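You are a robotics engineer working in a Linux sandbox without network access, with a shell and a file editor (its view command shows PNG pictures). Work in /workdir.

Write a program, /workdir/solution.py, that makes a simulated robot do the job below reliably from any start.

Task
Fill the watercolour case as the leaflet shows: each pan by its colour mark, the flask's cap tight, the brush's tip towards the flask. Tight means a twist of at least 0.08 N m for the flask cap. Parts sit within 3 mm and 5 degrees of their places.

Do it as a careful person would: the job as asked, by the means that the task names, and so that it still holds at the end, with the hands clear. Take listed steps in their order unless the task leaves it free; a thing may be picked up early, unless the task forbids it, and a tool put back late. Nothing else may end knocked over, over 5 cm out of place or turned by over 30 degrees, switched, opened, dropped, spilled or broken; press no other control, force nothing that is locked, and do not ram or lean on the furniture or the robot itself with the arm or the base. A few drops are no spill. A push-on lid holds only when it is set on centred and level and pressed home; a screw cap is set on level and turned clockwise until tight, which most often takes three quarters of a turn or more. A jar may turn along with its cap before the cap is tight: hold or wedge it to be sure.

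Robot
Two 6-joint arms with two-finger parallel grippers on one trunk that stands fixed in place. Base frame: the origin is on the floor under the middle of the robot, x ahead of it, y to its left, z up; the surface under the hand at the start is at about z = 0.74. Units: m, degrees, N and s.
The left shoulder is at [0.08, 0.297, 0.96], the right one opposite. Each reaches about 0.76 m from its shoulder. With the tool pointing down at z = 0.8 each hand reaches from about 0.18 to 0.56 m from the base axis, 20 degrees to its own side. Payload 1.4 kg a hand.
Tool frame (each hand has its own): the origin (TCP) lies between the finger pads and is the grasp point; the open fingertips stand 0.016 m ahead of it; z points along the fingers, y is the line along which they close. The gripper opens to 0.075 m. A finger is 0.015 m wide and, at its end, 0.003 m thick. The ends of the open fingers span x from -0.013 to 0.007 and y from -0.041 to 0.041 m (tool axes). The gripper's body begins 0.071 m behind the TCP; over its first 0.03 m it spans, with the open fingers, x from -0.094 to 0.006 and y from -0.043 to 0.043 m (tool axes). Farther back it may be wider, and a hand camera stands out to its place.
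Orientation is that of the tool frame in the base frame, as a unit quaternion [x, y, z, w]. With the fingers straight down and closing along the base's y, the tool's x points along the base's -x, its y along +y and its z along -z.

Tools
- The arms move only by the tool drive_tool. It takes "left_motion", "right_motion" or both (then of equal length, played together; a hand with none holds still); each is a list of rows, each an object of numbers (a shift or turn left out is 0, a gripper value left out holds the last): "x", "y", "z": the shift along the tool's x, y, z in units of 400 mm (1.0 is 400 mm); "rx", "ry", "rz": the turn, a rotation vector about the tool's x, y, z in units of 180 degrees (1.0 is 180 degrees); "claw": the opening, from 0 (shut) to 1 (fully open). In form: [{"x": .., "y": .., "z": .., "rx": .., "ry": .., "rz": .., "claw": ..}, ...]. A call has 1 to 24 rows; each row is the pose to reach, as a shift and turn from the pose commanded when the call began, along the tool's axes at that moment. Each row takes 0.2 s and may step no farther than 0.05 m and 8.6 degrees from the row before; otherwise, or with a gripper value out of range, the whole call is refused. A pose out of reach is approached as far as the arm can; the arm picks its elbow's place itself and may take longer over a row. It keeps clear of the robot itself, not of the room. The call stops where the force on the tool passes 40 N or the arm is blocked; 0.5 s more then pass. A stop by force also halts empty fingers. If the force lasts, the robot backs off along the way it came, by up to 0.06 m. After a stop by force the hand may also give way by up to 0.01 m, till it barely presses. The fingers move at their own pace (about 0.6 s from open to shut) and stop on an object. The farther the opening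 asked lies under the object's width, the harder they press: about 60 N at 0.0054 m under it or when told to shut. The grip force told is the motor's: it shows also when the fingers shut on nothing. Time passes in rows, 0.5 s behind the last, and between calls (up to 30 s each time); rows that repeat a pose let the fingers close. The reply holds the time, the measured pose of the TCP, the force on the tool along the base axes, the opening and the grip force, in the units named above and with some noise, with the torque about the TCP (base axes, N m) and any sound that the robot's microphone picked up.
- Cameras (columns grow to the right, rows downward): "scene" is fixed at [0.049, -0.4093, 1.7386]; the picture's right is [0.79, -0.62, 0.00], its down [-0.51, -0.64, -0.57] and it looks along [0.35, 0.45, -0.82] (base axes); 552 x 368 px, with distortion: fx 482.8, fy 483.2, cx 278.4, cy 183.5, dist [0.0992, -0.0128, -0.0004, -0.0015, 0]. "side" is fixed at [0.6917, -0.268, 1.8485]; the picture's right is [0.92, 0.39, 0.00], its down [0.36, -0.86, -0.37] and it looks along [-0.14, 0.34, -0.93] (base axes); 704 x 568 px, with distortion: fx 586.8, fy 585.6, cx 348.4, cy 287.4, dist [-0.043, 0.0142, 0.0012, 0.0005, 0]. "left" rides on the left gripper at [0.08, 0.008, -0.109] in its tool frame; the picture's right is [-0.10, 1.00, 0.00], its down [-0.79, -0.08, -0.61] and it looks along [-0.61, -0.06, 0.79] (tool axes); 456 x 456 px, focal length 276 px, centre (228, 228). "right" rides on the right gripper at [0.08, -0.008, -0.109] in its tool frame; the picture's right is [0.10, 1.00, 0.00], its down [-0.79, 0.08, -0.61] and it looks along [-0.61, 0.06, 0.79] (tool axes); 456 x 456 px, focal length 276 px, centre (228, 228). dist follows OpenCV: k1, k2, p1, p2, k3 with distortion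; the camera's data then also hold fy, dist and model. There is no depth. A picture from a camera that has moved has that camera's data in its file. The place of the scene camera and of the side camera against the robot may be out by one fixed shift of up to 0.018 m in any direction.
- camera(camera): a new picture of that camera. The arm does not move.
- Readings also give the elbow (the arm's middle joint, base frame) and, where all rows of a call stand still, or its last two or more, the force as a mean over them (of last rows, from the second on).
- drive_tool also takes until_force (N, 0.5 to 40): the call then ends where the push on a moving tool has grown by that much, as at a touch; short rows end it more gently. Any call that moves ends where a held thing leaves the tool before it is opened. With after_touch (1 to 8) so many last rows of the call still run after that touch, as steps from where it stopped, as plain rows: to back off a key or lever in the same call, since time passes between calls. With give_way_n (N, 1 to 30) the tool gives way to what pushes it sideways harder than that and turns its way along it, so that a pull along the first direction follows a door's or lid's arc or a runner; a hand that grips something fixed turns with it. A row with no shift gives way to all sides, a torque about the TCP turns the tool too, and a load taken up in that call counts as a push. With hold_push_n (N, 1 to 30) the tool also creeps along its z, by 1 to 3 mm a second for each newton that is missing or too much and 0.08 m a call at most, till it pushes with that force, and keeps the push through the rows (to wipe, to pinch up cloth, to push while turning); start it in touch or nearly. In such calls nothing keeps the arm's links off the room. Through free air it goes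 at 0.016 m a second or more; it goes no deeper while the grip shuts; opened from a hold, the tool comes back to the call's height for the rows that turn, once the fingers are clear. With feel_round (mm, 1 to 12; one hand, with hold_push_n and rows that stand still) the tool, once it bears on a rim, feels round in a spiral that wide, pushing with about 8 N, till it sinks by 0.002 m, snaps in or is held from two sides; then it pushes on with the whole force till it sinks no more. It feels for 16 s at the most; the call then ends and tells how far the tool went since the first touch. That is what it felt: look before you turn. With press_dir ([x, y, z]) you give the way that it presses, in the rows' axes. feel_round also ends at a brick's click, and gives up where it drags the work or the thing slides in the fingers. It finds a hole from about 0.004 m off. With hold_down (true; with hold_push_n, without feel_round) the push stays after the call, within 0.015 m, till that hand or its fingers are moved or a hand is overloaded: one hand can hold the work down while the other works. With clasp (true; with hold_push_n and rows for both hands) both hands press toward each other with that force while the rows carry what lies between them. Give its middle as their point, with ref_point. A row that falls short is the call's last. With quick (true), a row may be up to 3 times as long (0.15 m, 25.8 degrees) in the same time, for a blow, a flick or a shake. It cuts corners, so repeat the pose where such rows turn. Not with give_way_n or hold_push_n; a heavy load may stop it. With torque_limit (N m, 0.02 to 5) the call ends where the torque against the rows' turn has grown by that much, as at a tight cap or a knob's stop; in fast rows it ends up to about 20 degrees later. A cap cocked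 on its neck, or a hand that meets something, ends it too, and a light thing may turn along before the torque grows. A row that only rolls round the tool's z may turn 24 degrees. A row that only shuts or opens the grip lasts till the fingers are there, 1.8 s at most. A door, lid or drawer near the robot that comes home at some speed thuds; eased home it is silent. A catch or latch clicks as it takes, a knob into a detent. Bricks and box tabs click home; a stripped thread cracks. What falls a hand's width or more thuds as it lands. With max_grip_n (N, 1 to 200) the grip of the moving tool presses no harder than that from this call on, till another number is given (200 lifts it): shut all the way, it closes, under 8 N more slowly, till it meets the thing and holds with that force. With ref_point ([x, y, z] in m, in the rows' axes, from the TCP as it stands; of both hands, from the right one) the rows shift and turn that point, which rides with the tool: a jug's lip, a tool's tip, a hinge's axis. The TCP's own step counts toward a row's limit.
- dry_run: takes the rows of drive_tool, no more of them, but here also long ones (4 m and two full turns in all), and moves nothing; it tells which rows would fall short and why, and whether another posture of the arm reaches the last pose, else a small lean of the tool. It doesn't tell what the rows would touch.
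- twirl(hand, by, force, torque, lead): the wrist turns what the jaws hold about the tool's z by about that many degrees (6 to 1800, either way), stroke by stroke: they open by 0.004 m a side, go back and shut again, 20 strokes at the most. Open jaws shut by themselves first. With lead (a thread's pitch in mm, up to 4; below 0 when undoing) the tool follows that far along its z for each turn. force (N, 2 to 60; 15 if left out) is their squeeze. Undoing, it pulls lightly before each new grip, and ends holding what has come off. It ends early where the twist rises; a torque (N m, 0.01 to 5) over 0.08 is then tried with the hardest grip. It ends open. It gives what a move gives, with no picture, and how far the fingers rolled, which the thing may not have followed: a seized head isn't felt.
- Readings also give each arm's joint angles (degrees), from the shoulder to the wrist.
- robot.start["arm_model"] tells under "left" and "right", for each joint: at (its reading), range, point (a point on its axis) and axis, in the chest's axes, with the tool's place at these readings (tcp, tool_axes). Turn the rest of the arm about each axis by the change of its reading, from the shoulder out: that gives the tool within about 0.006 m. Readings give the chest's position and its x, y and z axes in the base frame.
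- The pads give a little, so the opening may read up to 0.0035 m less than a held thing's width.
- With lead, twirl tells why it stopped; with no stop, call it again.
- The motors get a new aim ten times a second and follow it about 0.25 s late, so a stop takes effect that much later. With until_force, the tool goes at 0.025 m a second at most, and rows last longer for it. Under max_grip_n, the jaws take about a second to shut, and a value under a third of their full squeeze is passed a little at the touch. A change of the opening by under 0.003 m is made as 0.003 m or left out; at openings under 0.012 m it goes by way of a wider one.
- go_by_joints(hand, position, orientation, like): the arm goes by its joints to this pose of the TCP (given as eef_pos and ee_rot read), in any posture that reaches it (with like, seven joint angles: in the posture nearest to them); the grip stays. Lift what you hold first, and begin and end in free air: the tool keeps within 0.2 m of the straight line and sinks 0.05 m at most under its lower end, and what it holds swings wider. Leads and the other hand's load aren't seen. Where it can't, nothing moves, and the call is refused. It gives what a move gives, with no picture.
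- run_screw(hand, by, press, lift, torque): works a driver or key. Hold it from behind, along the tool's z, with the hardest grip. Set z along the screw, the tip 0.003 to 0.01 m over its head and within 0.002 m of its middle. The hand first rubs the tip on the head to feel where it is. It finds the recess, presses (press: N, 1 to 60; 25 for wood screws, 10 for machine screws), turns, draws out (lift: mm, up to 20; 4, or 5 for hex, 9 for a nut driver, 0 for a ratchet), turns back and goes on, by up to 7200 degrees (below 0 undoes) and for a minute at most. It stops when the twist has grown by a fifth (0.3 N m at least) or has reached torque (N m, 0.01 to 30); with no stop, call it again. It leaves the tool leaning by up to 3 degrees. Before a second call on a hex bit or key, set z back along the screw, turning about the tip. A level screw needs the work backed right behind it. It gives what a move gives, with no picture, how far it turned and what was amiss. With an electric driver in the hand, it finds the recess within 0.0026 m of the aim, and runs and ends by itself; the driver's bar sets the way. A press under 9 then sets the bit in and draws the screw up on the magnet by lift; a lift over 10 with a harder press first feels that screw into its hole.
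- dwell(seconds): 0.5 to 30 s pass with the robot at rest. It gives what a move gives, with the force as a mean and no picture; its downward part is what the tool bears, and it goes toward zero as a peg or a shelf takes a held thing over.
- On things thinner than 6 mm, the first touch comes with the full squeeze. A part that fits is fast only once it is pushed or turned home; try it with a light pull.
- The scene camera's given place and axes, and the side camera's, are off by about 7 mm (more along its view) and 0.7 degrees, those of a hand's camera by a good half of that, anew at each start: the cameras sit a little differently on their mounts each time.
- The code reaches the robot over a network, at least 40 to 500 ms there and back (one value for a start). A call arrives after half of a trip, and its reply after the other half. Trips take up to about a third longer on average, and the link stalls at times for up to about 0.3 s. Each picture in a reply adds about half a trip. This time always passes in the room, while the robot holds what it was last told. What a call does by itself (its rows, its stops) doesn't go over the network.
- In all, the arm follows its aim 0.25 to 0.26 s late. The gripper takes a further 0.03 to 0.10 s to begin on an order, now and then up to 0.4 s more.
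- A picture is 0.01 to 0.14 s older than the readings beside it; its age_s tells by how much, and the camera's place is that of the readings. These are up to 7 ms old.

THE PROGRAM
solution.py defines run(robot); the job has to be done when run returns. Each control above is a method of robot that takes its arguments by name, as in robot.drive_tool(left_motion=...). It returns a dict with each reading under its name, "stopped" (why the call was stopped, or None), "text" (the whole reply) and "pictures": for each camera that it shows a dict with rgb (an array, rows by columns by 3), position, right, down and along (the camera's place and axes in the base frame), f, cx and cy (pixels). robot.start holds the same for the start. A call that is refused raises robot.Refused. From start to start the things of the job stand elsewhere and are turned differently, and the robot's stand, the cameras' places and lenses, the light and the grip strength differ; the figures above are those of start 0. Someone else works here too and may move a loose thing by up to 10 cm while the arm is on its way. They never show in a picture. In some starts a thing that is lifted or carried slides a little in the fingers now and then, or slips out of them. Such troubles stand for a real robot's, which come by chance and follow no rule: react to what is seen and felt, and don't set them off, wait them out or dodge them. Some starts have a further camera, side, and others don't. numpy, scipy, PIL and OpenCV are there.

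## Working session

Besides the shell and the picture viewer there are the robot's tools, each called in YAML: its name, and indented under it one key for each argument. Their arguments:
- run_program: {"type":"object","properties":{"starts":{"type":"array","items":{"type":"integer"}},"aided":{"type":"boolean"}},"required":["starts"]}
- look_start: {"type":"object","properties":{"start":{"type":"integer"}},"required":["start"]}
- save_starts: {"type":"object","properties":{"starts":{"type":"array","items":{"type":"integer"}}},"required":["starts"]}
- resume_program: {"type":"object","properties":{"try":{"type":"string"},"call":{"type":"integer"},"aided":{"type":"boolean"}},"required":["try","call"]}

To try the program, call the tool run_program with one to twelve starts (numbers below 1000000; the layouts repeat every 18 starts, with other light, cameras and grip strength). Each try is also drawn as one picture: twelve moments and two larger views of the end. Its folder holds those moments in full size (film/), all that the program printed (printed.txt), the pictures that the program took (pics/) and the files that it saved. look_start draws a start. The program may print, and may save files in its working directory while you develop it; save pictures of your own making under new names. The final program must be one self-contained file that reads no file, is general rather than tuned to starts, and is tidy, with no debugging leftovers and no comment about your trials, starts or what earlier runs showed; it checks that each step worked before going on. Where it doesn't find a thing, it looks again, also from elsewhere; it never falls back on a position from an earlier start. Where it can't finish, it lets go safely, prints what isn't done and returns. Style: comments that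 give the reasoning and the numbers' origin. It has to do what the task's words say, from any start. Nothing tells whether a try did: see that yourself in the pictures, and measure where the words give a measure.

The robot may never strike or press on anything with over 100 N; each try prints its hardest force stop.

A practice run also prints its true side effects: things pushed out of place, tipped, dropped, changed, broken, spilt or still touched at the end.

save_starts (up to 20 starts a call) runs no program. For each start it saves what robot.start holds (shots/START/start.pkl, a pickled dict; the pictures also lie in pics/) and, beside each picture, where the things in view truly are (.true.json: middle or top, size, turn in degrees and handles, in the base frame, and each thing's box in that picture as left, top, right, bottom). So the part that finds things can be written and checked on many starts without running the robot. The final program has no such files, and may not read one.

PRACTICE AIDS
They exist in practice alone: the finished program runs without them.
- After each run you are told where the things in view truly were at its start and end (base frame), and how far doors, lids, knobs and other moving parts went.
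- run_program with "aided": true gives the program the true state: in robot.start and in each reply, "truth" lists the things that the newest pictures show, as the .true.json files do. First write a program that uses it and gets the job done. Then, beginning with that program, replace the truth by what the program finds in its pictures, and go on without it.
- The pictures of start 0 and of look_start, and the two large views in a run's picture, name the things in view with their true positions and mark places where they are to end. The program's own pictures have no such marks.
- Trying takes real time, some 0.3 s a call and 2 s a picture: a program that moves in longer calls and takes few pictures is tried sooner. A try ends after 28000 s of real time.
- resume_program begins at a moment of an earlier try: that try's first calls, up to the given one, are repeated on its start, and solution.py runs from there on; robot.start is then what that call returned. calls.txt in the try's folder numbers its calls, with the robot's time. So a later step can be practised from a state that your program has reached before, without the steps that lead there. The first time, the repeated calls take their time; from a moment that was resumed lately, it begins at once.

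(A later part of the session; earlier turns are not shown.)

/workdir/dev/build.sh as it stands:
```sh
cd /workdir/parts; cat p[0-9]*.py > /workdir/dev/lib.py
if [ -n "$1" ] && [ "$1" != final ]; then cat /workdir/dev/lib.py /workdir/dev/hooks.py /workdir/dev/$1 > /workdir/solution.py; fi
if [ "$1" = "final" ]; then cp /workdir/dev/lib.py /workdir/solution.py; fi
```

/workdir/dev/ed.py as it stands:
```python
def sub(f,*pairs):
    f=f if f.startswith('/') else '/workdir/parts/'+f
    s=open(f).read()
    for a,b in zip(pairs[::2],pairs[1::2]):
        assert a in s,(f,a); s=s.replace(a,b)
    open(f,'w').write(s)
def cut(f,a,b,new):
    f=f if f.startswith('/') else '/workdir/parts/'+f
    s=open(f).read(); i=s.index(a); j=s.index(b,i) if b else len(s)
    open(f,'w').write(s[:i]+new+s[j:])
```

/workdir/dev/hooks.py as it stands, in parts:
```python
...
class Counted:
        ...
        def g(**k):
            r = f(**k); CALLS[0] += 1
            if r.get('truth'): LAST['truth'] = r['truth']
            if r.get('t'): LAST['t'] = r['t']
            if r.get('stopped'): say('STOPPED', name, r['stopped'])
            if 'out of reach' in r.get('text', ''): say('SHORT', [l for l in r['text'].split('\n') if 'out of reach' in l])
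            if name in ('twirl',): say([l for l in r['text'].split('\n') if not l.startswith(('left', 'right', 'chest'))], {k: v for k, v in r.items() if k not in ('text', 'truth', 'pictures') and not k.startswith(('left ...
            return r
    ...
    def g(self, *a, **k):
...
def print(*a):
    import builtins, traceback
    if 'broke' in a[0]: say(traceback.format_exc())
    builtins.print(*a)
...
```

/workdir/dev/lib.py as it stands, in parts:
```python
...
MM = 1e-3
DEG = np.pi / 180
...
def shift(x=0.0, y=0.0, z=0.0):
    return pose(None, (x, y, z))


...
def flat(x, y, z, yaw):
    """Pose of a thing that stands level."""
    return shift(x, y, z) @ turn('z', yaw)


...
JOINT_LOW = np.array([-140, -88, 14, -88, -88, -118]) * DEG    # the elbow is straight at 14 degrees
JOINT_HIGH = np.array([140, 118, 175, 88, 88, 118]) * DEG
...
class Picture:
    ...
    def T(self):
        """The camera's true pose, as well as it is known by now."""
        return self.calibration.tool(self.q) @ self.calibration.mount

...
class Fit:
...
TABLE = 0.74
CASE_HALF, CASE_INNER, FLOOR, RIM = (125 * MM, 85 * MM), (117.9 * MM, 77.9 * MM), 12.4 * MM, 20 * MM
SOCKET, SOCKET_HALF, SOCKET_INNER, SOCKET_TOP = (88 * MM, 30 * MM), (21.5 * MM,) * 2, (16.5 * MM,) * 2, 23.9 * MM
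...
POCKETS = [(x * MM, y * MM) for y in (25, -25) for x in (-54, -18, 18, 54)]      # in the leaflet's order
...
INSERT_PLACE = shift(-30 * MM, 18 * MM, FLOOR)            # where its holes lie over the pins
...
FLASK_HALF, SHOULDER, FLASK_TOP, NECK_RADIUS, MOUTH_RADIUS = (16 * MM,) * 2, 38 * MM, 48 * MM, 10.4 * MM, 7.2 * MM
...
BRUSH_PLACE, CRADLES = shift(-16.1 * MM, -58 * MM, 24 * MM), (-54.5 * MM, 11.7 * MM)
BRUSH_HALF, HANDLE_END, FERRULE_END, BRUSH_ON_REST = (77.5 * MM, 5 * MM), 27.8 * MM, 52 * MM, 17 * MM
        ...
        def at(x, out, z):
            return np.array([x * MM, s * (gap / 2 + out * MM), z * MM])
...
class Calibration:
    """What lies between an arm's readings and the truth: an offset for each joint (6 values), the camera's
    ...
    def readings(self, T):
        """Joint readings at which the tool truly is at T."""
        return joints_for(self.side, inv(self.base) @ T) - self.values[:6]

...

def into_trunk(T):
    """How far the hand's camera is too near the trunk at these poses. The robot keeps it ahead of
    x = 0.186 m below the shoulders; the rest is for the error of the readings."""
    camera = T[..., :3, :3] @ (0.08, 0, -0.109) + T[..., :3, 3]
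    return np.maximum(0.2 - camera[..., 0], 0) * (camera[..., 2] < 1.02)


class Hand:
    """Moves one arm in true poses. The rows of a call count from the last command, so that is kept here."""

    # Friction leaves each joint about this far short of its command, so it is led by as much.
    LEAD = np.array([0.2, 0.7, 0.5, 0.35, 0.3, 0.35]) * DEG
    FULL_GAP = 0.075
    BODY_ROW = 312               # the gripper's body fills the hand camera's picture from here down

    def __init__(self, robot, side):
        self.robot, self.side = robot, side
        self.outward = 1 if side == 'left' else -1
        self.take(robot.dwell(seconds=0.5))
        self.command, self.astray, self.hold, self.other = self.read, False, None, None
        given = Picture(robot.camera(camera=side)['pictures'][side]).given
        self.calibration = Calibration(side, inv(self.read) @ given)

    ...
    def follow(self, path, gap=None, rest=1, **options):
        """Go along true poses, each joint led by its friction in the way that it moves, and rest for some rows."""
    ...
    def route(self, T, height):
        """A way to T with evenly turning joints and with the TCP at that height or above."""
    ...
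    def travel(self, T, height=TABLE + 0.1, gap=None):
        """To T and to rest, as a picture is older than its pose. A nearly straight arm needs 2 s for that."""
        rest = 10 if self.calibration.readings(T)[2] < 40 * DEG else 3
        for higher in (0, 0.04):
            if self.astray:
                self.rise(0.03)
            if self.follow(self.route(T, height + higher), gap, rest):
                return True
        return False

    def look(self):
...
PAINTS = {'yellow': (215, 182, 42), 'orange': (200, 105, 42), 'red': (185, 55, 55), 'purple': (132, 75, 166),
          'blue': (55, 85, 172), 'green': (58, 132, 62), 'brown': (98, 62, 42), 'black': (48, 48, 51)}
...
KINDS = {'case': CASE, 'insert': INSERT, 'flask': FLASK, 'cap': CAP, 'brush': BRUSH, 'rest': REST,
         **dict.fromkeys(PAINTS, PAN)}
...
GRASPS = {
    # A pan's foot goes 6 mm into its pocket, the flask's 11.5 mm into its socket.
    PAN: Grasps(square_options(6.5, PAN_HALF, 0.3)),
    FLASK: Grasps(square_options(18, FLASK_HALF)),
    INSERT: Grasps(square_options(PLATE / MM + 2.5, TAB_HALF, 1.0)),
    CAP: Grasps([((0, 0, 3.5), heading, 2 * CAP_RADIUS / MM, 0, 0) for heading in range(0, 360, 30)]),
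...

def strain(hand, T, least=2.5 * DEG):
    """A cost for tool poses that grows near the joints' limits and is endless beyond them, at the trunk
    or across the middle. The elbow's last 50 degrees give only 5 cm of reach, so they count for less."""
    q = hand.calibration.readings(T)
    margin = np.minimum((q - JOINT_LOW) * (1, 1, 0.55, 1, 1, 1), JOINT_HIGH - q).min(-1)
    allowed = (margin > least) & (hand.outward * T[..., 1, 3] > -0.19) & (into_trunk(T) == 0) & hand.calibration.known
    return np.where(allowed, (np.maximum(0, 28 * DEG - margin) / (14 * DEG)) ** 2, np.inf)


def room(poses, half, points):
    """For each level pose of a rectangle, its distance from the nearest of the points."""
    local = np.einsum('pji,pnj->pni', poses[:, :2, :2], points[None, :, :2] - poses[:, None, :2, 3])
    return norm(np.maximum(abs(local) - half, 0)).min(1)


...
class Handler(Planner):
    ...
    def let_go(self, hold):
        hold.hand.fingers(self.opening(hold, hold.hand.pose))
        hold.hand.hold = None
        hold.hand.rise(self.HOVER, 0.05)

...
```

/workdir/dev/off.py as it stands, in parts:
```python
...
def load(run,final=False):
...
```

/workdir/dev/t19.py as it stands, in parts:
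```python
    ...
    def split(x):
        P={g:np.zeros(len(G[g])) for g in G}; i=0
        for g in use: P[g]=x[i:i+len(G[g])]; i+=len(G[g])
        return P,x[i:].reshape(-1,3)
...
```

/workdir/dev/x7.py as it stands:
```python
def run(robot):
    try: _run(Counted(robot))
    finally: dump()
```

```bash
cd /workdir/dev; head -c 900 ../shots/0/pics/000_scene.true.json; echo; cat hooks.py | head -150
```

```text
{"time_s": 0.0, "things": [{"name": "watercolour case", "centre": [0.559, 0.084, 0.752], "size": [0.25, 0.17, 0.024], "yaw": -81.0, "tilt": 0, "foot_top_z": [0.74, 0.764], "box": [261, 131, 380, 229]}, {"name": "pan insert", "centre": [0.685, 0.38, 0.751], "size": [0.16, 0.108, 0.022], "yaw": -135.0, "tilt": 0, "foot_top_z": [0.74, 0.762], "box": [263, 70, 306, 114]}, {"name": "paint pan", "centre": [0.43, -0.175, 0.747], "size": [0.021, 0.032, 0.015], "yaw": -92.0, "tilt": 0, "foot_top_z": [0.74, 0.755], "box": [343, 275, 362, 292]}, {"name": "paint pan", "centre": [0.343, 0.266, 0.747], "size": [0.021, 0.032, 0.015], "yaw": -132.0, "tilt": 0, "foot_top_z": [0.74, 0.755], "box": [200, 169, 215, 180]}, {"name": "paint pan", "centre": [0.479, 0.376, 0.747], "size": [0.021, 0.032, 0.015], "yaw": 111.0, "tilt": 0, "foot_top_z": [0.74, 0.755], "box": [221, 117, 233, 131]}, {"name": "paint pa


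# ======== dev hooks
import pickle, time, sys, json, glob, types
np.set_printoptions(linewidth=200, suppress=True, precision=1)
MD = np.repeat((1e3, 1 / DEG), 3)
PICS = []; STATES = {}; CALLS = [0]; DEPTH = [0]; LAST = {}
class Counted:
    def __init__(self, robot): self.r = robot; self.Refused = robot.Refused; self.start = robot.start
    def __getattr__(self, name):
        f = getattr(self.r, name)
        def g(**k):
            r = f(**k); CALLS[0] += 1
            if r.get('truth'): LAST['truth'] = r['truth']
            if r.get('t'): LAST['t'] = r['t']
            if r.get('stopped'): say('STOPPED', name, r['stopped'])
            if 'out of reach' in r.get('text', ''): say('SHORT', [l for l in r['text'].split('\n') if 'out of reach' in l])
            if name in ('twirl',): say([l for l in r['text'].split('\n') if not l.startswith(('left', 'right', 'chest'))], {k: v for k, v in r.items() if k not in ('text', 'truth', 'pictures') and not k.startswith(('left', 'right', 'chest'))})
            return r
        return g
LOG = open('dev.txt', 'a', buffering=1)
def say(*a): LOG.write(f"{CALLS[0]:4d} " + ' ' * DEPTH[0] + ' '.join(str(x) for x in a) + '\n')
def fp(T): return f'({T[0,3]*1e3:.1f},{T[1,3]*1e3:.1f},{T[2,3]*1e3-740:.1f},{yaw_of(T)/DEG:.1f})'
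def fmt(x):
    if isinstance(x, Hold): return f'<{x.name} {x.hand.side} w{x.width*1e3:.0f} lean{np.degrees(np.arccos(np.clip(-x.taken[2,2],-1,1))):.0f} c{x.cost:.1f} gap{x.hand.gap*1e3:.1f}>'
    if isinstance(x, Hand): return x.side
    if isinstance(x, Picture): return f'p{x.number}'
    if isinstance(x, Fit): return f'fit{x.count}/{x.share:.2f}'
    if isinstance(x, np.ndarray): return fp(x) if x.shape == (4, 4) else (f'way{len(x)}{fp(x[-1])}' if x.ndim == 3 else str(x))
    if isinstance(x, (float, np.floating)): return f'{x*1e3:.1f}m'
    if isinstance(x, (list, tuple)): return '[' + ','.join(fmt(y) for y in x[:6] if not (isinstance(y, np.ndarray) and y.ndim == 2 and y.shape != (4, 4))) + ']'
    if callable(x): return ''
    return str(x)
def trace(cls, name, enter=False, after=None):
    f = getattr(cls, name)
    def g(self, *a, **k):
        if enter: say('>', name, *map(fmt, a)); DEPTH[0] += 1
        old = a[0].grasp if name == 'see_held' else None
        try: r = f(self, *a, **k)
        finally:
            if enter: DEPTH[0] -= 1
        extra = to_vec(a[0].grasp @ inv(old)) * MD if old is not None else (after(self, a, r) if after else '')
        say('<' if enter else '', name, *([] if enter else map(fmt, a)), '=', fmt(r), extra)
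        return r
    setattr(cls, name, g)
_look = Hand.look
def _logged_look(self):
    p = _look(self)
    p.number = len(PICS); job = LAST.get('job')
    PICS.append(dict(jpg=cv2.imencode('.png', p.raw)[1], given=p.given, q=p.q, side=self.side, gap=self.gap, clear=np.packbits(p.clear), at=dict(job.at) if job else None,
        placed=set(job.placed) if job else None, truth=LAST.pop('truth', None), values=self.calibration.values, fingers=bool(self.calibration.fingers), cal=self.calibration))
    return p
Hand.look = _logged_look
def checkpoint(job, tag):
    rs = [h.robot for h in job.hands]
    for h in job.hands: h.robot = None; h.reply = {k: v for k, v in h.reply.items() if k not in ('pictures', 'truth')}
    STATES[CALLS[0]] = pickle.dumps(dict(job=plain(job), calls=CALLS[0]))
    for h, r in zip(job.hands, rs): h.robot = r
    say('CHECKPOINT', tag)
def plain(o):
    if isinstance(o, (Scene, Hand, Calibration, Fit)): return ('OBJ', type(o).__name__, {k: plain(v) for k, v in o.__dict__.items() if k not in ('robot', 'other')})
    if isinstance(o, list): return [plain(x) for x in o]
    if isinstance(o, tuple): return tuple(plain(x) for x in o)
    return o
def unplain(o):
    if isinstance(o, tuple) and len(o) == 3 and isinstance(o[0], str) and o[0] == 'OBJ':
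        x = object.__new__(globals()['Job' if o[1] in ('Handler', 'Job') and 'Job' in globals() else o[1]]); x.__dict__.update({k: unplain(v) for k, v in o[2].items()}); return x
    if isinstance(o, list): return [unplain(x) for x in o]
    if isinstance(o, tuple): return tuple(unplain(x) for x in o)
    return o
def restore(robot, run, call):
    D = pickle.loads(pickle.load(open(glob.glob(f'/workdir/runs/{run}*/states.pkl')[0], 'rb'))[call])
    job = unplain(D['job']); CALLS[0] = call
    for h in job.hands:
        h.robot = robot; c = h.calibration; h.hold = None
        if len(c.values) == 13: c.values = np.r_[c.values[:12], 0, 0, c.values[12], 0, 0]
    job.__dict__.setdefault('fallen', set()); job.places['cap'] = shift(*SOCKET, FLOOR + SHOULDER)
    job.robot = robot; LAST['job'] = job; job.hands[0].other, job.hands[1].other = job.hands[::-1]
    return job
def dump(extra=None):
    pickle.dump(STATES, open('states.pkl', 'wb'))
    for p in PICS:
        c = p.pop('cal'); p.update(gain=c.gain, mount=c.given_mount)
    pickle.dump(dict(extra=extra, pics=PICS), open('log.pkl', 'wb'))
    import resource; say('PEAK MB', resource.getrusage(resource.RUSAGE_SELF).ru_maxrss // 1024)
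def rms(c):
    out = []
    for place in {v[2] for v in c.views}:
        Ts = [c.tool(q) @ c.mount @ f.T for q, f, pl in c.views if pl == place]
        e = np.array([to_vec(inv(flat(*Ts[0][:2, 3], TABLE, yaw_of(Ts[0]))) @ T) for T in Ts]); e[:, [0, 1, 5]] -= e[:, [0, 1, 5]].mean(0); out += list(e)
    return np.sqrt(np.mean(np.square(out), 0)) * MD if out else None
def cal(job):
    for h in job.hands:
        c = h.calibration
        say(h.side, bool(c.fingers), len(c.views), 'off', c.values[:6] / DEG, 'mount', c.values[6:12] * MD, 'base', c.values[12:] * MD[:5], 'rms', rms(c))
def true_of(name):
    t = PICS[-1]['truth']
    if not t: return ''
    t = t['things'] if isinstance(t, dict) else t
    at = LAST['job'].at.get(name)
    t = [x for x in t if x['name'].endswith('pan' if name in PAINTS else name.split()[-1])]
    if not t or at is None: return ''
    x = min(t, key=lambda x: norm(np.array(x['centre'][:2]) - at[:2, 3]))
    return f"true({x['centre'][0]*1e3:.0f},{x['centre'][1]*1e3:.0f},{x['foot_top_z'][0]*1e3-740:.0f},{x['yaw']:.0f},t{x['tilt']})"
for n in ('pick', 'set_aside', 'bring_case', 'pull_insert', 'search'): trace(Handler, n, True)
for n in ('see_held', 'close_on', 'case_route', 'carry'): trace(Handler, n)
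trace(Handler, 'settle', after=lambda s, a, r: (a[0].pose[:3, 3] - a[1][:3, 3]) * 1e3)
trace(Handler, 'see', after=lambda s, a, r: fp(s.at[a[1]]) + true_of(a[1]))
trace(Handler, 'see_base', after=lambda s, a, r: fp(s.at['case']) + true_of('case'))
trace(Handler, 'view_case', after=lambda s, a, r: fp(s.at['case']) + true_of('case'))
trace(Handler, 'calibrate', after=lambda s, a, r: cal(s))
trace(Handler, 'survey', after=lambda s, a, r: {k: fp(T) for k, T in s.at.items()})
for n in ('install', 'put_in'): trace(Job, n, True)
trace(Job, 'aim')
trace(Job, 'lower', after=lambda s, a, r: to_vec(inv(a[1]) @ a[0].pose) * MD)
trace(Job, 'tip_in', after=lambda s, a, r: to_vec(inv(a[1]) @ a[0].pose) * MD)
trace(Job, 'sits', after=lambda s, a, r: f"{fmt(LAST['fit'][0])} {to_vec(LAST['fit'][1]) * MD} {true_of(a[1])}")
_fit_edges = fit_edges
def fit_edges(picture, edges, T, *a, **k):
    f = _fit_edges(picture, edges, T, *a, **k); LAST['fit'] = f, inv(T) @ f.T
    return f
trace(Job, 'twist', after=lambda s, a, r: f'{a[0].twist} {a[0].gap}')
def print(*a):
    import builtins, traceback
    if 'broke' in a[0]: say(traceback.format_exc())
    builtins.print(*a)
trace(Job, 'tip_on', after=lambda s, a, r: to_vec(inv(a[1]) @ a[0].pose) * MD); trace(Job, 'tighten', True); trace(Job, 'put_back', True); trace(Job, 'achieve', True)
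def _forms(s, name): return ' '.join(f + fp(s.at[f]) + f't{tilt_of(s.at[f])/DEG:.0f}' + true_of(f) for f in (name, *TUMBLED.get(KINDS[name], ())) if f in s.at)
trace(Job, 'see_askew', after=lambda s, a, r: _forms(s, a[1])); trace(Job, 'stand_up', True)

trace(Job, 'inspect', True); trace(Job, 'read_marks', after=lambda s, a, r: all(np.allclose(s.places[n], INSERT_PLACE @ shift(*xy)) for n, xy in zip(PAINTS, POCKETS)))
for n in ('survey', 'bring_case', 'calibrate', 'achieve'):
    def _wrap(n=n, f=getattr(Job, n)):
        def g(self, *a, **k):
            r = f(self, *a, **k)
            if DEPTH[0] == 0: checkpoint(self, f"{n} {a} t={LAST.get('t')} cpu={time.process_time():.0f}")
            return r
        setattr(Job, n, g)
    _wrap()
_init = Job.__init__
def _logged_init(self, robot):
    _init(self, robot); LAST['job'] = self
Job.__init__ = _logged_init
_run = run
MOVES = []
_follow = Hand.follow
def _logged_follow(self, path, gap=None, rest=1, **o):
    q0 = self.q; was = self.astray
    r = _follow(self, path, gap, rest, **o)
    MOVES.append(dict(side=self.side, q0=q0, path=self.calibration.readings(np.array(path)), cmd=joints_for(self.side, self.command), q=self.q, ok=r and not was and not self.astray,
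```

```bash
cd /workdir; cat parts/p5_find.py
```

```text
# ---------------------------------------------------------------- finding things

# The paints as the hand cameras show them, against a grey table, in the leaflet's order.
PAINTS = {'yellow': (215, 182, 42), 'orange': (200, 105, 42), 'red': (185, 55, 55), 'purple': (132, 75, 166),
          'blue': (55, 85, 172), 'green': (58, 132, 62), 'brown': (98, 62, 42), 'black': (48, 48, 51)}
TABLE_GREY = 70.0
KINDS = {'case': CASE, 'insert': INSERT, 'flask': FLASK, 'cap': CAP, 'brush': BRUSH, 'rest': REST,
         **dict.fromkeys(PAINTS, PAN)}
TUMBLED = {FLASK: {'lying flask': LYING_FLASK}, PAN: {'lying pan': LYING_PAN, 'upturned pan': UPTURNED_PAN}}
KINDS.update(**TUMBLED[FLASK], **TUMBLED[PAN])


def patch(centre, half):
    return np.array([(centre[0] + x * half[0], centre[1] + y * half[1], centre[2])
                     for x in (-1, -0.5, 0, 0.5, 1) for y in (-1, -0.5, 0, 0.5, 1)])


def paint_distances(colour):
    """How unlike each paint a colour is. Shade scales a paint by a quarter or so, glare adds white to it."""
    distances = []
    for paint in np.array(list(PAINTS.values()), float):
        scatter = np.eye(3) * (4 + 0.04 * norm(paint)) ** 2 + np.outer(paint, paint) * 0.22 ** 2 + 25.0 ** 2
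        distances.append((colour - paint) @ np.linalg.solve(scatter, colour - paint))
    return np.sqrt(distances)


def looks_right(picture, kind, fit):
    """Whether the thing inside the fitted edges has the colour of its kind; a pan's paint is noted."""
    spots = {CASE: CASE.edges.points[CASE.edges.parts == 'rim'] * (0.97, 0.96, 1),          # the floor may be covered
             INSERT: patch((0, 0, PLATE), (0.072, 0.005)), FLASK: patch((0, 0, SHOULDER), (0.014, 0.014)),
             BRUSH: patch((-0.02, 0, 0), (0.04, 0.003)), LYING_PAN: patch((-0.004, 0, kind.height), (0.002, 0.012)),
             }.get(kind, patch((0, 0, kind.height), 0.6 * kind.half))
    colour = picture.colour(apply(fit.T, spots))
    if colour is None:
        return False
    red, green, blue = fit.colour = colour
    if kind is PAN:
        fit.unlike = dict(zip(PAINTS, paint_distances(colour)))
        return min(fit.unlike.values()) < 4
    if kind in (FLASK, LYING_FLASK):
        return blue > 1.15 * red and max(red, 0.75 * blue) < green < 1.2 * blue
    white = colour.min() > max(0.68 * colour.max(), 70)
    return {CASE: red > 1.45 * blue, BRUSH: red > 1.45 * green and green < 1.3 * blue}.get(kind, white)


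def is_named(name, fit):
    """Whether a pan's paint is about as like that one as any other."""
    return name not in PAINTS or fit.unlike[name] < min(fit.unlike.values()) + 1.2


def facing(T):
    """The brush's frame rolled so that its z points to the camera: it looks the same from all sides."""
    eye = inv(T)[:3, 3]
    return T @ turn('x', np.arctan2(-eye[1], eye[2]))


def fit_thing(picture, kind, T, slack=(8 * MM, 0.2), unsure=None, reaches=(4, 2.5, 1.5, 1.5)):
    """Fit a thing near T (camera frame). slack is the doubt about its place and turn in its own plane,
    unsure that about its height and tilt, which by default is the camera's own."""
    height, tilt = unsure or ((1.5 * MM, 0.5 * DEG) if picture.calibration.known else (15 * MM, 3 * DEG))
    sigma = np.array([slack[0], slack[0], height, tilt, tilt, slack[1]])
    if kind is BRUSH:
        T = facing(T)
    fit = fit_edges(picture, kind.edges, T, sigma, reaches)
    fit.world = picture.T @ fit.T
    if kind is BRUSH:
        axis = fit.world[:3, 0]
        fit.world = flat(*fit.world[:3, 3], np.arctan2(axis[1], axis[0])) @ turn('y', -np.arcsin(axis[2]))
        fit.T = inv(picture.T) @ fit.world
    return fit


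def agrees(fit, part, least=4):
    good, count = fit.parts.get(part, (0, 0))
    return good >= max(least, 0.6 * count)


def fit_either_way(picture, kind, T, **options):
    """Where an outline fits both ways round, the telling part shows which is right."""
    fit = fit_thing(picture, kind, T, **options)
    if kind.telling and kind.period == np.pi:
        twin = fit_thing(picture, kind, fit.T @ turn('z', np.pi))
        fit = max(fit, twin, key=lambda f: np.dot(f.parts.get(kind.telling, (0, 0)), (2, -1)))
    least = 12 if kind is BRUSH else 4          # each end of the ferrule has 8 points, and one alone can deceive
    return fit if not kind.telling or agrees(fit, kind.telling, least) else Fit(T)


def spot(picture, kind, guess, span, turns=np.pi, keep=2):
    """All convincing fits of that kind within span and turns of the guess (base frame), the best first."""
    big, mount, fits = kind in (CASE, INSERT), picture.calibration.mount, []
    fitter = fit_either_way if turns > np.pi / 2 else fit_thing
    reaches = (10, 6, 4, 2.5, 1.5, 1.5)[0 if big else 3 if kind is PAN else 1:]       # a pan's edges lie close together
    # Till an arm's errors are known, its tool may be tilted by more than a fit bridges.
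    tilts = (0, -4 * DEG, 4 * DEG) if kind is CASE and not picture.calibration.known else (0,)
    for tilt in itertools.product(tilts, repeat=2):
        camera = picture.T @ inv(mount) @ from_vec((0, 0, 0, *tilt, 0)) @ mount
        starts = search_edges(picture, kind, inv(camera) @ guess, span, kind.yaws(turns), keep)
        fits += [fitter(picture, kind, T, reaches=reaches) for T in starts]
        if not starts or any(fit.share > 0.9 for fit in fits):
            break
    fits = [fit for fit in fits if fit.share > 0.7 and fit.whole > (0.25 if big or kind is BRUSH else 0.6)]
    return sorted((fit for fit in fits if looks_right(picture, kind, fit)), key=lambda fit: -fit.count * fit.share)


def spot_askew(picture, kind, guess, span, turns):
    """The same for a thing that may be tilted, or some millimetres higher or lower than the guess."""
    long, top = kind in (INSERT, BRUSH), shift(z=min(kind.tops))
    angles, reaches = ((5, 11), (8, 5, 2.5, 1.5, 1.5)) if long else ((12, 28), (4, 2.5, 1.5, 1.5))
    tips = [np.eye(4)] + [turn(axis, s * angle * DEG) for axis in 'xy' for s in (1, -1) for angle in angles]
    options = dict(slack=(6 * MM, 0.1), unsure=(6 * MM, 6 * DEG), reaches=reaches)
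    fitter = fit_either_way if turns > np.pi / 2 else fit_thing
    fits = [fitter(picture, kind, inv(picture.T) @ guess, **options)]
    for T in search_edges(picture, kind, inv(picture.T) @ level(guess), span, kind.yaws(turns), 2 + int(span / 0.015)):
        fits += [fitter(picture, kind, T @ top @ tip @ inv(top), **options) for tip in tips]
    fits = [fit for fit in fits if fit.share > 0.6 and fit.whole > (0.25 if long else 0.5)]
    return sorted((fit for fit in fits if looks_right(picture, kind, fit)), key=lambda fit: -fit.count * fit.share)


def viewpoints(hand, target, heights, row=125):
    """Poses within easy reach from which the target shows at that row, above the fingertips. They keep
    short of x = 0.62 m, as the leaflet stands behind the things. Each comes with a cost."""
    found = []
    for height, swing, lean, side_lean in itertools.product(
            heights, np.arange(-70, 71, 17.5) * DEG, np.arange(0, 38, 7.5) * DEG, (-14 * DEG, 0, 14 * DEG)):
        T = tool_pose((0, 0, height), hand.azimuth(target) + swing, lean, side_lean)
        camera = T @ hand.calibration.mount
        ray = camera[:3, :3] @ (0, (row - 228) / 276, 1)
        distance = (target[2] - camera[2, 3]) / ray[2]
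        T[:2, 3] = target[:2] - (camera[:3, 3] + distance * ray)[:2]
        if hand.margin(T) > 10 * DEG and 0.15 < T[0, 3] < 0.62 and hand.outward * T[1, 3] > -0.17:
            found.append((distance + 0.15 * (lean + abs(side_lean)) + 0.05 * abs(swing), T))
    return sorted(found, key=lambda entry: entry[0])


class Scene:
    """Both hands, and where each thing was last seen."""

    HIGH = 1.0         # from this height a pan is 15 pixels wide, and eight views cover an arm's reach
    SCAN = [(50, 0.25, 0), (5, 0.25, 0), (-40, 0.25, 0), (-45, 0.38, 10), (-5, 0.38, 10), (35, 0.38, 10),
            (15, 0.5, 24), (-25, 0.5, 24)]        # azimuth outward, distance from the arm's base, lean

    def __init__(self, robot):
        self.hands = left, right = Hand(robot, 'left'), Hand(robot, 'right')
        left.other, right.other = right, left
        self.at, self.case_moves = {}, 0
        self.placed = set()          # the things that sit in their places, and so go where the case goes
        self.fallen = set()          # the things that may lie tilted, or on something else
        self.places = {'insert': INSERT_PLACE, **{name: INSERT_PLACE @ shift(*xy) for name, xy in zip(PAINTS, POCKETS)},
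                       'flask': shift(*SOCKET, FLOOR), 'cap': shift(*SOCKET, FLOOR + SHOULDER), 'brush': BRUSH_PLACE}

    def set_case(self, T):
        self.at['case'] = level(T)
        self.at.update({name: self.at['case'] @ self.places[name] for name in self.placed})

    def bodies(self, *but):
        """Corners of what may hide the case or the insert."""
        found = []
        for name, T in self.at.items():
            kind = KINDS[name]
            if name not in (*but, 'case', 'rest'):
                found += [apply(T, box_corners(*solid)) for solid in kind.solids]
                found += [apply(T, box_corners((0, 0, PLATE / 2), (*kind.half, PLATE / 2)))] * (kind is INSERT)
        return found

    def post(self, hand, azimuth, distance, lean=0):
        heading = hand.outward * azimuth * DEG
        p = ARM_BASE[hand.side][:2] + distance * np.array([np.cos(heading), np.sin(heading)])
        return tool_pose((*p, self.HIGH), heading, lean * DEG)

    def use(self, hand):
        """Get the other hand out of the way."""
        for other in self.hands:
            rest = self.post(other, *self.SCAN[0])
            if other is not hand and norm(other.pose[:3, 3] - rest[:3, 3]) > 0.04:
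                other.travel(rest, TABLE + 0.14)

    def nearer(self, name):
        return min(self.hands, key=lambda hand: norm(self.at[name][:2, 3] - ARM_BASE[hand.side][:2]))

    def scan(self, swing=0):
        """Pictures of the whole table. Most of what they show is its dark grey top, which sets each
        camera's brightness and colour balance."""
        pictures = []
        for hand in self.hands[::-1]:
            self.use(hand)
            for azimuth, distance, lean in self.SCAN:
                hand.travel(self.post(hand, azimuth + swing, distance, lean), TABLE + 0.14, Hand.FULL_GAP)
                pictures.append(hand.look())
            own = [picture.raw[:180:4, ::4] for picture in pictures[-len(self.SCAN):]]
            hand.calibration.gain = TABLE_GREY / np.median(own, (0, 1, 2))
        return pictures

    @staticmethod
    def sightings(pictures, kind, z=TABLE):
        """Fits of that kind anywhere on the table in these pictures, the best first."""
        fits = []
        for picture in pictures:
            ray = picture.T[:3, :3] @ picture.rays((228, 130))
            middle = picture.T[:3, 3] + ray * (z - picture.T[2, 3]) / ray[2]
            for fit in spot(picture, kind, flat(*middle, 0), 0.3, keep=10 if kind is PAN else 3):
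                fit.quality = fit.share * fit.whole - norm(fit.T[:3, 3])
                if 0.12 < fit.world[0, 3] < 0.83 and abs(fit.world[1, 3]) < 0.72:      # beyond is only the leaflet
                    fits.append(fit)
        return sorted(fits, key=lambda f: -f.quality)

    def note(self, pictures, names):
        """Take the places of these things from a scan; those that it doesn't show are forgotten."""
        for name in names:
            self.at.pop(name, None)
        for name in ('case', 'insert', 'flask', 'cap', 'brush'):
            if name in names:
                fits = self.sightings(pictures, KINDS[name], TABLE + BRUSH_ON_REST * (name == 'brush'))
                for fit in [fit for fit in fits if not self.taken(name, fit)][:1]:
                    self.at[name] = level(fit.world)
        if 'brush' in self.at:
            self.at.setdefault('rest', self.at['brush'])
        wanted = [name for name in PAINTS if name in names]
        if wanted:
            groups = []          # the sightings of one pan each
            for fit in self.sightings(pictures, PAN):
                same = [group for group in groups if norm(group[0].world[:2, 3] - fit.world[:2, 3]) < 0.022]
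                if same:
                    same[0].append(fit)
                elif not self.taken(wanted[0], fit):
                    groups.append([fit])
            # Glare makes a paint look like another in one view or two, but no two pans have the same.
            cost = np.array([[np.mean(np.sort([fit.unlike[name] for fit in group])[:2]) for name in wanted]
                             for group in groups]).reshape(-1, len(wanted))
            quality = np.array([group[0].quality for group in groups])[:, None]
            for k, n in zip(*linear_sum_assignment(np.minimum(cost, 5) - 3 * quality)):
                if cost[k, n] < 3.5:
                    self.at[wanted[n]] = level(groups[k][0].world)

    def taken(self, name, fit):
        """Whether another small thing is known to be where this fit is."""
        return any(norm(T[:2, 3] - fit.world[:2, 3]) < 0.015 for other, T in self.at.items()
                   if other != name and KINDS[other] in (PAN, FLASK, CAP))

    def see_case(self, picture, span=0.04):
        """Find the case in the picture, also where it has been pushed aside."""
        fits = spot(picture.without(self.bodies()), CASE, self.at['case'], span, 8 * DEG, 4)
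        if not fits:
            fits = spot(picture, CASE, self.at['case'], 0.15)
            self.case_moves += bool(fits)
        if fits:
            self.set_case(flat(*fits[0].world[:2, 3], TABLE, yaw_of(fits[0].world)))
        return fits[0] if fits else None

    def view_case(self, hand):
        """A look at the whole case, where it was or else anywhere."""
        self.use(hand)
        for _, T in viewpoints(hand, self.at['case'][:3, 3], TABLE + np.array([0.17, 0.24]))[:40:13]:
            hand.travel(T, gap=Hand.FULL_GAP)
            if self.see_case(hand.look()):
                return True
        for fit in self.sightings(self.scan(), CASE)[:1]:
            self.set_case(flat(*fit.world[:2, 3], TABLE, yaw_of(fit.world)))
            self.case_moves += 1
            return True
        return False

    def learn_from_case(self, hand, picture):
        fit = self.see_case(picture)
        if not fit or fit.share < 0.8:
            return False
        hand.calibration.views.append((picture.q, fit, self.case_moves))
        hand.calibration.solve()
        self.set_case(flat(*(picture.T @ fit.T)[:2, 3], TABLE, yaw_of(picture.T @ fit.T)))
        return True

    def calibrate(self):
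        """Each hand looks at the case in postures as unlike as may be. The nearer one goes first and
        tells the other where the case is, so that both work in the same frame."""
        first = self.nearer('case')
        for hand in sorted(self.hands, key=lambda hand: hand is not first):
            self.use(hand)
            if hand is not first and first.calibration.known:
                hand.calibration.anchors[self.case_moves] = self.at['case']
            views = viewpoints(hand, self.at['case'][:3, 3], TABLE + np.array([0.11, 0.17, 0.24]))
            if not views:
                continue
            choices = [T for cost, T in views if cost < views[0][0] + 0.2]
            q = joints_for(hand.side, np.array(choices)) * (1, 1, 0.7, 0.7, 1, 0.3)
            wanted, chosen, missed = 4 if hand.calibration.known else 7, [0], []
            while len(chosen) < 2 * wanted:
                chosen.append(norm(q[:, None] - q[chosen]).min(1).argmax())
            for k in chosen[:1] + sorted(chosen[1:wanted], key=lambda k: q[k, 5]) + chosen[wanted:]:
                hand.travel(choices[k], gap=Hand.FULL_GAP)
                picture = hand.look()
                if self.learn_from_case(hand, picture):
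                    wanted -= 1 + sum(self.learn_from_case(hand, earlier) for earlier in missed)
                    missed = []
                else:
                    missed.append(picture)
                if wanted <= 0:
                    break
            if hand.calibration.known:
                self.see_fingers(hand)

    def see_fingers(self, hand, gap=0.035):
        """The dark fingers show best in front of the case's bright floor; they tell where the camera sits."""
        outline = box_corners((0, 0, RIM), (*CASE_INNER, 0))

        def spill(T):
            """How far the fingers reach beyond the floor, as the camera sees it."""
            tool = inv(self.at['case']) @ T
            eye, points = apply(tool, hand.calibration.mount[:3, 3]), apply(tool, finger_edges(gap).points)
            behind = eye + (points - eye) * (RIM - eye[2]) / (points - eye)[:, 2:]
            return (abs(behind[:, :2]) - CASE_INNER).max()

        views = viewpoints(hand, self.at['case'][:3, 3], TABLE + np.array([0.1, 0.13, 0.17]), row=235)
        for _, T in sorted(views, key=lambda view: view[0] + 10 * max(spill(view[1]), -0.02))[:12:4]:
            hand.travel(T, gap=gap)
            picture = hand.look()
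            picture.clear[:] = 0
            floor = picture.project(apply(inv(picture.T) @ self.at['case'], outline))
            cv2.fillConvexPoly(picture.clear, cv2.convexHull(np.rint(floor).astype(np.int32)), 1)
            fit = fit_edges(picture, finger_edges(hand.gap), inv(hand.calibration.mount),
                            np.repeat((5 * MM, 0.4 * DEG), 3), (10, 6, 3, 1.5, 1.5))
            if fit.share > 0.8 and fit.count > 70:
                fit.information += np.diag(np.repeat((0, (0.2 * DEG) ** -2), 3))
                hand.calibration.fingers = fit
                hand.calibration.solve()
                if agrees(fit, 'tip'):
                    return

    def survey(self):
        """Find everything, and learn the arms' errors on the way."""
        names = ['case', *self.places]
        for swing in (0, 20, -20):
            pictures = self.scan(swing)
            if 'case' not in self.at:
                self.note(pictures, ['case'])
            if 'case' in self.at:
                if not any(hand.calibration.known for hand in self.hands):
                    self.calibrate()
                self.note(pictures, [name for name in names if name not in self.at])
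            if all(name in self.at for name in names):
                break

    def see_base(self, picture, place):
        """Bring the case's pose up to date from a close picture, by whichever of case and insert tells
        better where that place in it is. They have 0.5 mm of play between them. A wall that is hardly in
        view can be taken for another edge, so only fits count that agree with the best supported one."""
        found = []
        for name in ('case', 'insert') if 'insert' in self.placed else ('case',):
            kind, view, guess = KINDS[name], picture.without(self.bodies(name)), inv(picture.T) @ self.at[name]
            for T in [guess] + search_edges(view, kind, guess, 0.02, kind.yaws(4 * DEG), 1):
                fit = fit_thing(view, kind, T, reaches=(8, 5, 2.5, 1.5, 1.5))
                if fit.share > 0.7 and fit.count >= 25:
                    offset = inv(INSERT_PLACE) if name == 'insert' else np.eye(4)
                    J = adjoint(inv(offset @ place))[:2]
                    on_insert = abs(place[:2, 3] - INSERT_PLACE[:2, 3]).max() < 0.06
                    scatter = fit.covariance((1.0, 1.0, 1.5 * MM, 0.5 * DEG, 0.5 * DEG, 1.0))
                    doubt = np.sqrt(np.trace(J @ scatter @ J.T)) + 0.5 * MM * ((name == 'insert') != on_insert)
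                    if doubt < 3 * MM * fit.share ** 2:
                        found.append((doubt / fit.share ** 2, fit.count * fit.share ** 2, level(fit.world @ offset)))
        if found:
            surest = max(found, key=lambda entry: entry[1])[2]
            found = [entry for entry in found if norm(((entry[2] - surest) @ place)[:2, 3]) < 3 * MM]
            self.set_case(min(found, key=lambda entry: entry[0])[2])
        return bool(found)

    def see(self, picture, name, span, turns):
        """Update the place of a loose thing from this picture."""
        kind = KINDS[name]
        for fit in spot(picture, kind, level(self.at[name]), span, turns, 2 + int(span / 0.02)):
            if is_named(name, fit) and (span < 0.03 or not self.taken(name, fit)):
                self.at[name] = level(fit.world)
                if kind is BRUSH and fit.world[2, 3] > TABLE + BRUSH_ON_REST - 5 * MM:
                    self.at['rest'] = self.at[name]
                return True
        return False

    def has_room(self, name, T):
        """Whether a thing can be at T: not sunk into the table or the case's floor, nor where another is."""
        in_case = (abs(apply(inv(self.at['case']), T[:3, 3])[:2]) < CASE_INNER).all()
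        others = [at for other, at in self.at.items() if other != name and KINDS[other] in (PAN, FLASK, CAP)]
        return (T[2, 3] > TABLE + FLOOR * in_case - 3.5 * MM
                and all(norm((at - T)[:3, 3] * (1, 1, 1.4)) > 0.014 for at in others))

    def see_askew(self, picture, name, span, turns):
        """The same for a fallen thing. Far from where it was, it may lie on the table or on the case's things,
        and it may have tumbled; it then goes by the name of that form till it has been stood up."""
        near, found = self.at[name], []
        rest = TABLE + BRUSH_HALF[1] * (name == 'brush')
        forms, guesses = [name], [near]
        if span > 0.03:
            forms += TUMBLED.get(KINDS[name], ())
            guesses = [flat(*near[:2, 3], rest + rise, yaw_of(near)) for rise in (0, FLOOR, RIM + 4 * MM)]
        for form, guess in itertools.product(forms, guesses):
            for fit in spot_askew(picture, KINDS[form], guess, span, turns):
                if is_named(form, fit) and self.has_room(name, fit.world) and (form == name or fit.share > 0.8):
                    found.append((fit.count * fit.share ** 3, form, fit.world))
        if not found:
            return False
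        _, form, T = max(found, key=lambda entry: entry[0])
        del self.at[name]
        self.at[form] = T
        self.fallen.add(form)
        if tilt_of(T) < 6 * DEG and T[2, 3] < rest + 5 * MM:          # flat on the table after all
            self.at[form] = flat(*T[:2, 3], rest, yaw_of(T))
            self.fallen.discard(form)
        return True

    def search(self, name):
        """Look for a thing that has left its place: round that place, then on the whole table and in the case."""
        for around in (name, 'case'):
            if around in self.at:
                self.at[name] = self.at[around]
                hand = self.nearer(name)
                self.use(hand)
                target = np.array([*self.at[name][:2, 3], TABLE])
                for _, T in viewpoints(hand, target, TABLE + np.array([0.13, 0.19]))[:45:15]:
                    hand.travel(T, gap=Hand.FULL_GAP)
                    picture = hand.look()
                    if around == 'case' or name in self.fallen:
                        self.see_base(picture, inv(self.at['case']) @ self.at[name])
                    elif self.see(picture, name, 0.16, np.pi):
                        return True
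                    if self.see_askew(picture, name, 0.12, np.pi):
                        return name in self.at
            if around == name:
                self.note(self.scan(20), [name])
                if name in self.at:
                    self.fallen.discard(name)
                    return True
        del self.at[name]
        return False
```

```bash
cd /workdir/dev; cat > e1.py <<'E'
from ed import *
cut('p4_hand.py','def into_trunk(T):','class Hand:','''def into_trunk(T):
    """How far the hand is too near the trunk at these poses. Below the shoulders the robot keeps the camera ahead
    of x = 0.186 m and the middle of the gripper's body ahead of 0.235 m; the rest is for the readings' error."""
    camera, body = (T[..., :3, :3] @ point + T[..., :3, 3] for point in ((0.08, 0, -0.109), (-0.044, 0, -0.09)))
    return np.maximum((0.2 - camera[..., 0]) * (camera[..., 2] < 1.02),
                      (0.245 - body[..., 0]) * (body[..., 2] < 0.98)).clip(0)


''')
sub('p4_hand.py','''        self.command, self.astray, self.hold, self.other = self.read, False, None, None
''','''        self.command, self.astray, self.hold, self.other = self.read, False, None, None
        self.misses = []          # poses that the arm didn't get to, or in which it failed to grasp
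''','''            if self.follow(self.route(T, height + higher), gap, rest):
                return True
''','''            if self.follow(self.route(T, height + higher), gap, rest):
                return True
        self.misses.append(T)
''')
sub('p7_job.py','''                return True
        self.let_go(hold)
        return False

    @staticmethod
    def holds''','''                return True
        hand.misses.append(T)
        self.let_go(hold)
        return False

    @staticmethod
    def holds''')
sub('p6_plan.py','''    or across the middle. The elbow's last 50 degrees give only 5 cm of reach, so they count for less."""
''','''    or across the middle. The elbow's last 50 degrees give only 5 cm of reach, so they count for less.
    It also grows with each miss within some 25 mm and 25 degrees, so that another way is tried."""
''','''    return np.where(allowed, (np.maximum(0, 28 * DEG - margin) / (14 * DEG)) ** 2, np.inf)
''','''    misses = sum(abs((T - miss)[..., :2, :] * (1, 1, 1, 16)).max((-1, -2)) < 0.4 for miss in hand.misses)
    return np.where(allowed, (np.maximum(0, 28 * DEG - margin) / (14 * DEG)) ** 2 + 3 * misses, np.inf)
''')
sub('/workdir/dev/hooks.py',"h.robot = robot; c = h.calibration; h.hold = None","h.robot = robot; c = h.calibration; h.hold = None; h.__dict__.setdefault('misses', [])")
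E
python e1.py; sh build.sh x7.py; awk 'length>120' lib.py; grep -l "true.json" *.py | head -20
```

```text
a.py
lay.py
```

```bash
cd /workdir/dev; cat > t50.py <<'E'
from lib import *
import lib, json, glob, sys
def job_for(start):
    things={}
    for f in glob.glob(f'/workdir/shots/{start}/pics/*.true.json'):
        for t in json.load(open(f))['things']: things[(t['name'],tuple(t['centre']))]=t
    job=object.__new__(Job); job.hands=[]
    for side in ('left','right'):
        h=object.__new__(Hand); h.side=side; h.outward=1 if side=='left' else -1; h.misses=[]
        h.calibration=Calibration(side,np.eye(4)); h.calibration.views=[0]*5; job.hands.append(h)
    job.at={}; job.placed=set(); job.fallen=set(); job.case_moves=0
    job.places={'insert': INSERT_PLACE, **{name: INSERT_PLACE @ shift(*xy) for name, xy in zip(PAINTS, POCKETS)},'flask': shift(*SOCKET, FLOOR), 'cap': shift(*SOCKET, FLOOR + SHOULDER), 'brush': BRUSH_PLACE}
    pans=iter(PAINTS)
    for t in things.values():
        n=t['name'].split()[-1]
        if n=='pan': n=next(pans)
        if n in KINDS: job.at[n]=flat(*t['centre'][:2],TABLE+BRUSH_ON_REST*(n in('brush','rest')),t['yaw']*DEG)
    return job
def old(T):
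    camera = T[..., :3, :3] @ (0.08, 0, -0.109) + T[..., :3, 3]
    return np.maximum(0.2 - camera[..., 0], 0) * (camera[..., 2] < 1.02)
new=lib.into_trunk
if __name__=='__main__':
  for s in range(18):
    job=job_for(s); out=[]
    for n,T in job.at.items():
        if n in ('rest','case') or T[0,3]>0.34: continue
        c=[]
        for f in (old,new):
            lib.into_trunk=f; g=GRASPS[KINDS[n]]
            c.append(min((strain(h,T@g.taken)+g.cost).min() for h in job.hands))
        out.append(f'{n}({T[0,3]:.3f},{T[1,3]:.2f}) {c[0]:.1f}/{c[1]:.1f}')
    print(s,len(job.at),*out)
  # sweep
  for n in ('red','flask','cap','brush','insert'):
    for x in (0.24,0.25,0.26,0.28):
        r=[]
        for f in (old,new):
            lib.into_trunk=f; g=GRASPS[KINDS[n]]
            c=np.array([min((strain(h,flat(x,y,TABLE+0.01*(n=='brush'),yaw*DEG)@g.taken)+g.cost).min() for h in job.hands) for y in np.arange(0,0.55,0.05) for yaw in range(0,180,15)])
            r.append(f'{np.isinf(c).mean():.2f}')
        print(n,x,r)
E
python t50.py
```

```text
0 13
1 13 orange(0.336,0.09) 0.0/0.0 brown(0.269,-0.21) 0.0/0.0
2 13
3 14 purple(0.272,-0.19) 0.0/0.0 blue(0.288,0.12) 0.0/0.0 brown(0.339,-0.14) 0.0/0.0 black(0.288,0.21) 0.0/0.0
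4 13 yellow(0.288,-0.22) 0.0/0.0
5 13 orange(0.323,0.12) 0.0/0.0 black(0.335,0.26) 0.0/0.0
6 14 brown(0.324,-0.19) 0.0/0.0
7 13 red(0.332,0.25) 0.0/0.0
8 14 orange(0.289,0.00) 0.0/0.0 red(0.300,0.09) 0.0/0.0 green(0.281,-0.34) 0.0/0.0 brown(0.328,-0.43) 0.0/0.0
9 13 purple(0.296,-0.29) 0.0/0.0
10 14 red(0.323,0.24) 0.0/0.0 black(0.245,0.09) 0.3/0.3
11 13 brown(0.331,-0.20) 0.0/0.0 black(0.333,0.14) 0.0/0.0
12 13 red(0.330,0.38) 0.0/0.0
13 14 yellow(0.275,-0.24) 0.1/0.1 red(0.301,0.19) 0.0/0.0 purple(0.314,-0.34) 0.0/0.0
14 14 orange(0.312,0.17) 0.0/0.0 blue(0.274,0.10) 0.1/0.1
15 13 yellow(0.323,-0.20) 0.0/0.0 orange(0.308,0.12) 0.0/0.0 red(0.316,0.31) 0.0/0.0 blue(0.254,0.06) 0.1/0.2 green(0.333,-0.05) 0.0/0.0
16 13 orange(0.285,0.05) 0.0/0.0
17 13 orange(0.273,0.26) 0.0/0.0 purple(0.303,-0.23) 0.0/0.0 blue(0.313,0.09) 0.0/0.0
red 0.24 ['0.00', '0.24']
red 0.25 ['0.00', '0.00']
red 0.26 ['0.00', '0.00']
red 0.28 ['0.00', '0.00']
flask 0.24 ['0.00', '0.24']
flask 0.25 ['0.00', '0.00']
flask 0.26 ['0.00', '0.00']
flask 0.28 ['0.00', '0.00']
cap 0.24 ['0.00', '0.00']
cap 0.25 ['0.00', '0.00']
cap 0.26 ['0.00', '0.00']
cap 0.28 ['0.00', '0.00']
brush 0.24 ['0.00', '0.00']
brush 0.25 ['0.00', '0.00']
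brush 0.26 ['0.00', '0.00']
brush 0.28 ['0.00', '0.00']
insert 0.24 ['0.00', '0.24']
insert 0.25 ['0.00', '0.00']
insert 0.26 ['0.00', '0.00']
insert 0.28 ['0.00', '0.00']
```

```bash
cd /workdir/dev; cat > e1.py <<'E'
from ed import *
cut('p6_plan.py','def strain(hand','def room(','''def strain(hand, T, least=2.5 * DEG):
    """A cost for tool poses that grows near the joints' limits and the trunk, and is endless beyond them or
    across the middle. The elbow's last 50 degrees give only 5 cm of reach, so they count for less.
    It also grows with each miss within some 25 mm and 25 degrees, so that another way is tried."""
    q, trunk = hand.calibration.readings(T), into_trunk(T)
    margin = np.minimum((q - JOINT_LOW) * (1, 1, 0.55, 1, 1, 1), JOINT_HIGH - q).min(-1)
    misses = sum(abs((T - miss)[..., :2, :] * (1, 1, 1, 16)).max((-1, -2)) < 0.4 for miss in hand.misses)
    cost = (np.maximum(0, 28 * DEG - margin) / (14 * DEG)) ** 2 + trunk / (1.5 * MM) + 3 * misses
    allowed = (margin > least) & (hand.outward * T[..., 1, 3] > -0.19) & (trunk < 14 * MM) & hand.calibration.known
    return np.where(allowed, cost, np.inf)


''')
E
python e1.py; sh build.sh x7.py; awk 'length>120' lib.py; python t50.py | tail -22
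```

```text
16 13 orange(0.285,0.05) 0.0/0.0
17 13 orange(0.273,0.26) 0.0/0.0 purple(0.303,-0.23) 0.0/0.0 blue(0.313,0.09) 0.0/0.0
red 0.24 ['0.00', '0.00']
red 0.25 ['0.00', '0.00']
red 0.26 ['0.00', '0.00']
red 0.28 ['0.00', '0.00']
flask 0.24 ['0.00', '0.00']
flask 0.25 ['0.00', '0.00']
flask 0.26 ['0.00', '0.00']
flask 0.28 ['0.00', '0.00']
cap 0.24 ['0.00', '0.00']
cap 0.25 ['0.00', '0.00']
cap 0.26 ['0.00', '0.00']
cap 0.28 ['0.00', '0.00']
brush 0.24 ['0.00', '0.00']
brush 0.25 ['0.00', '0.00']
brush 0.26 ['0.00', '0.00']
brush 0.28 ['0.00', '0.00']
insert 0.24 ['0.00', '0.00']
insert 0.25 ['0.00', '0.00']
insert 0.26 ['0.00', '0.00']
insert 0.28 ['0.00', '0.00']
```

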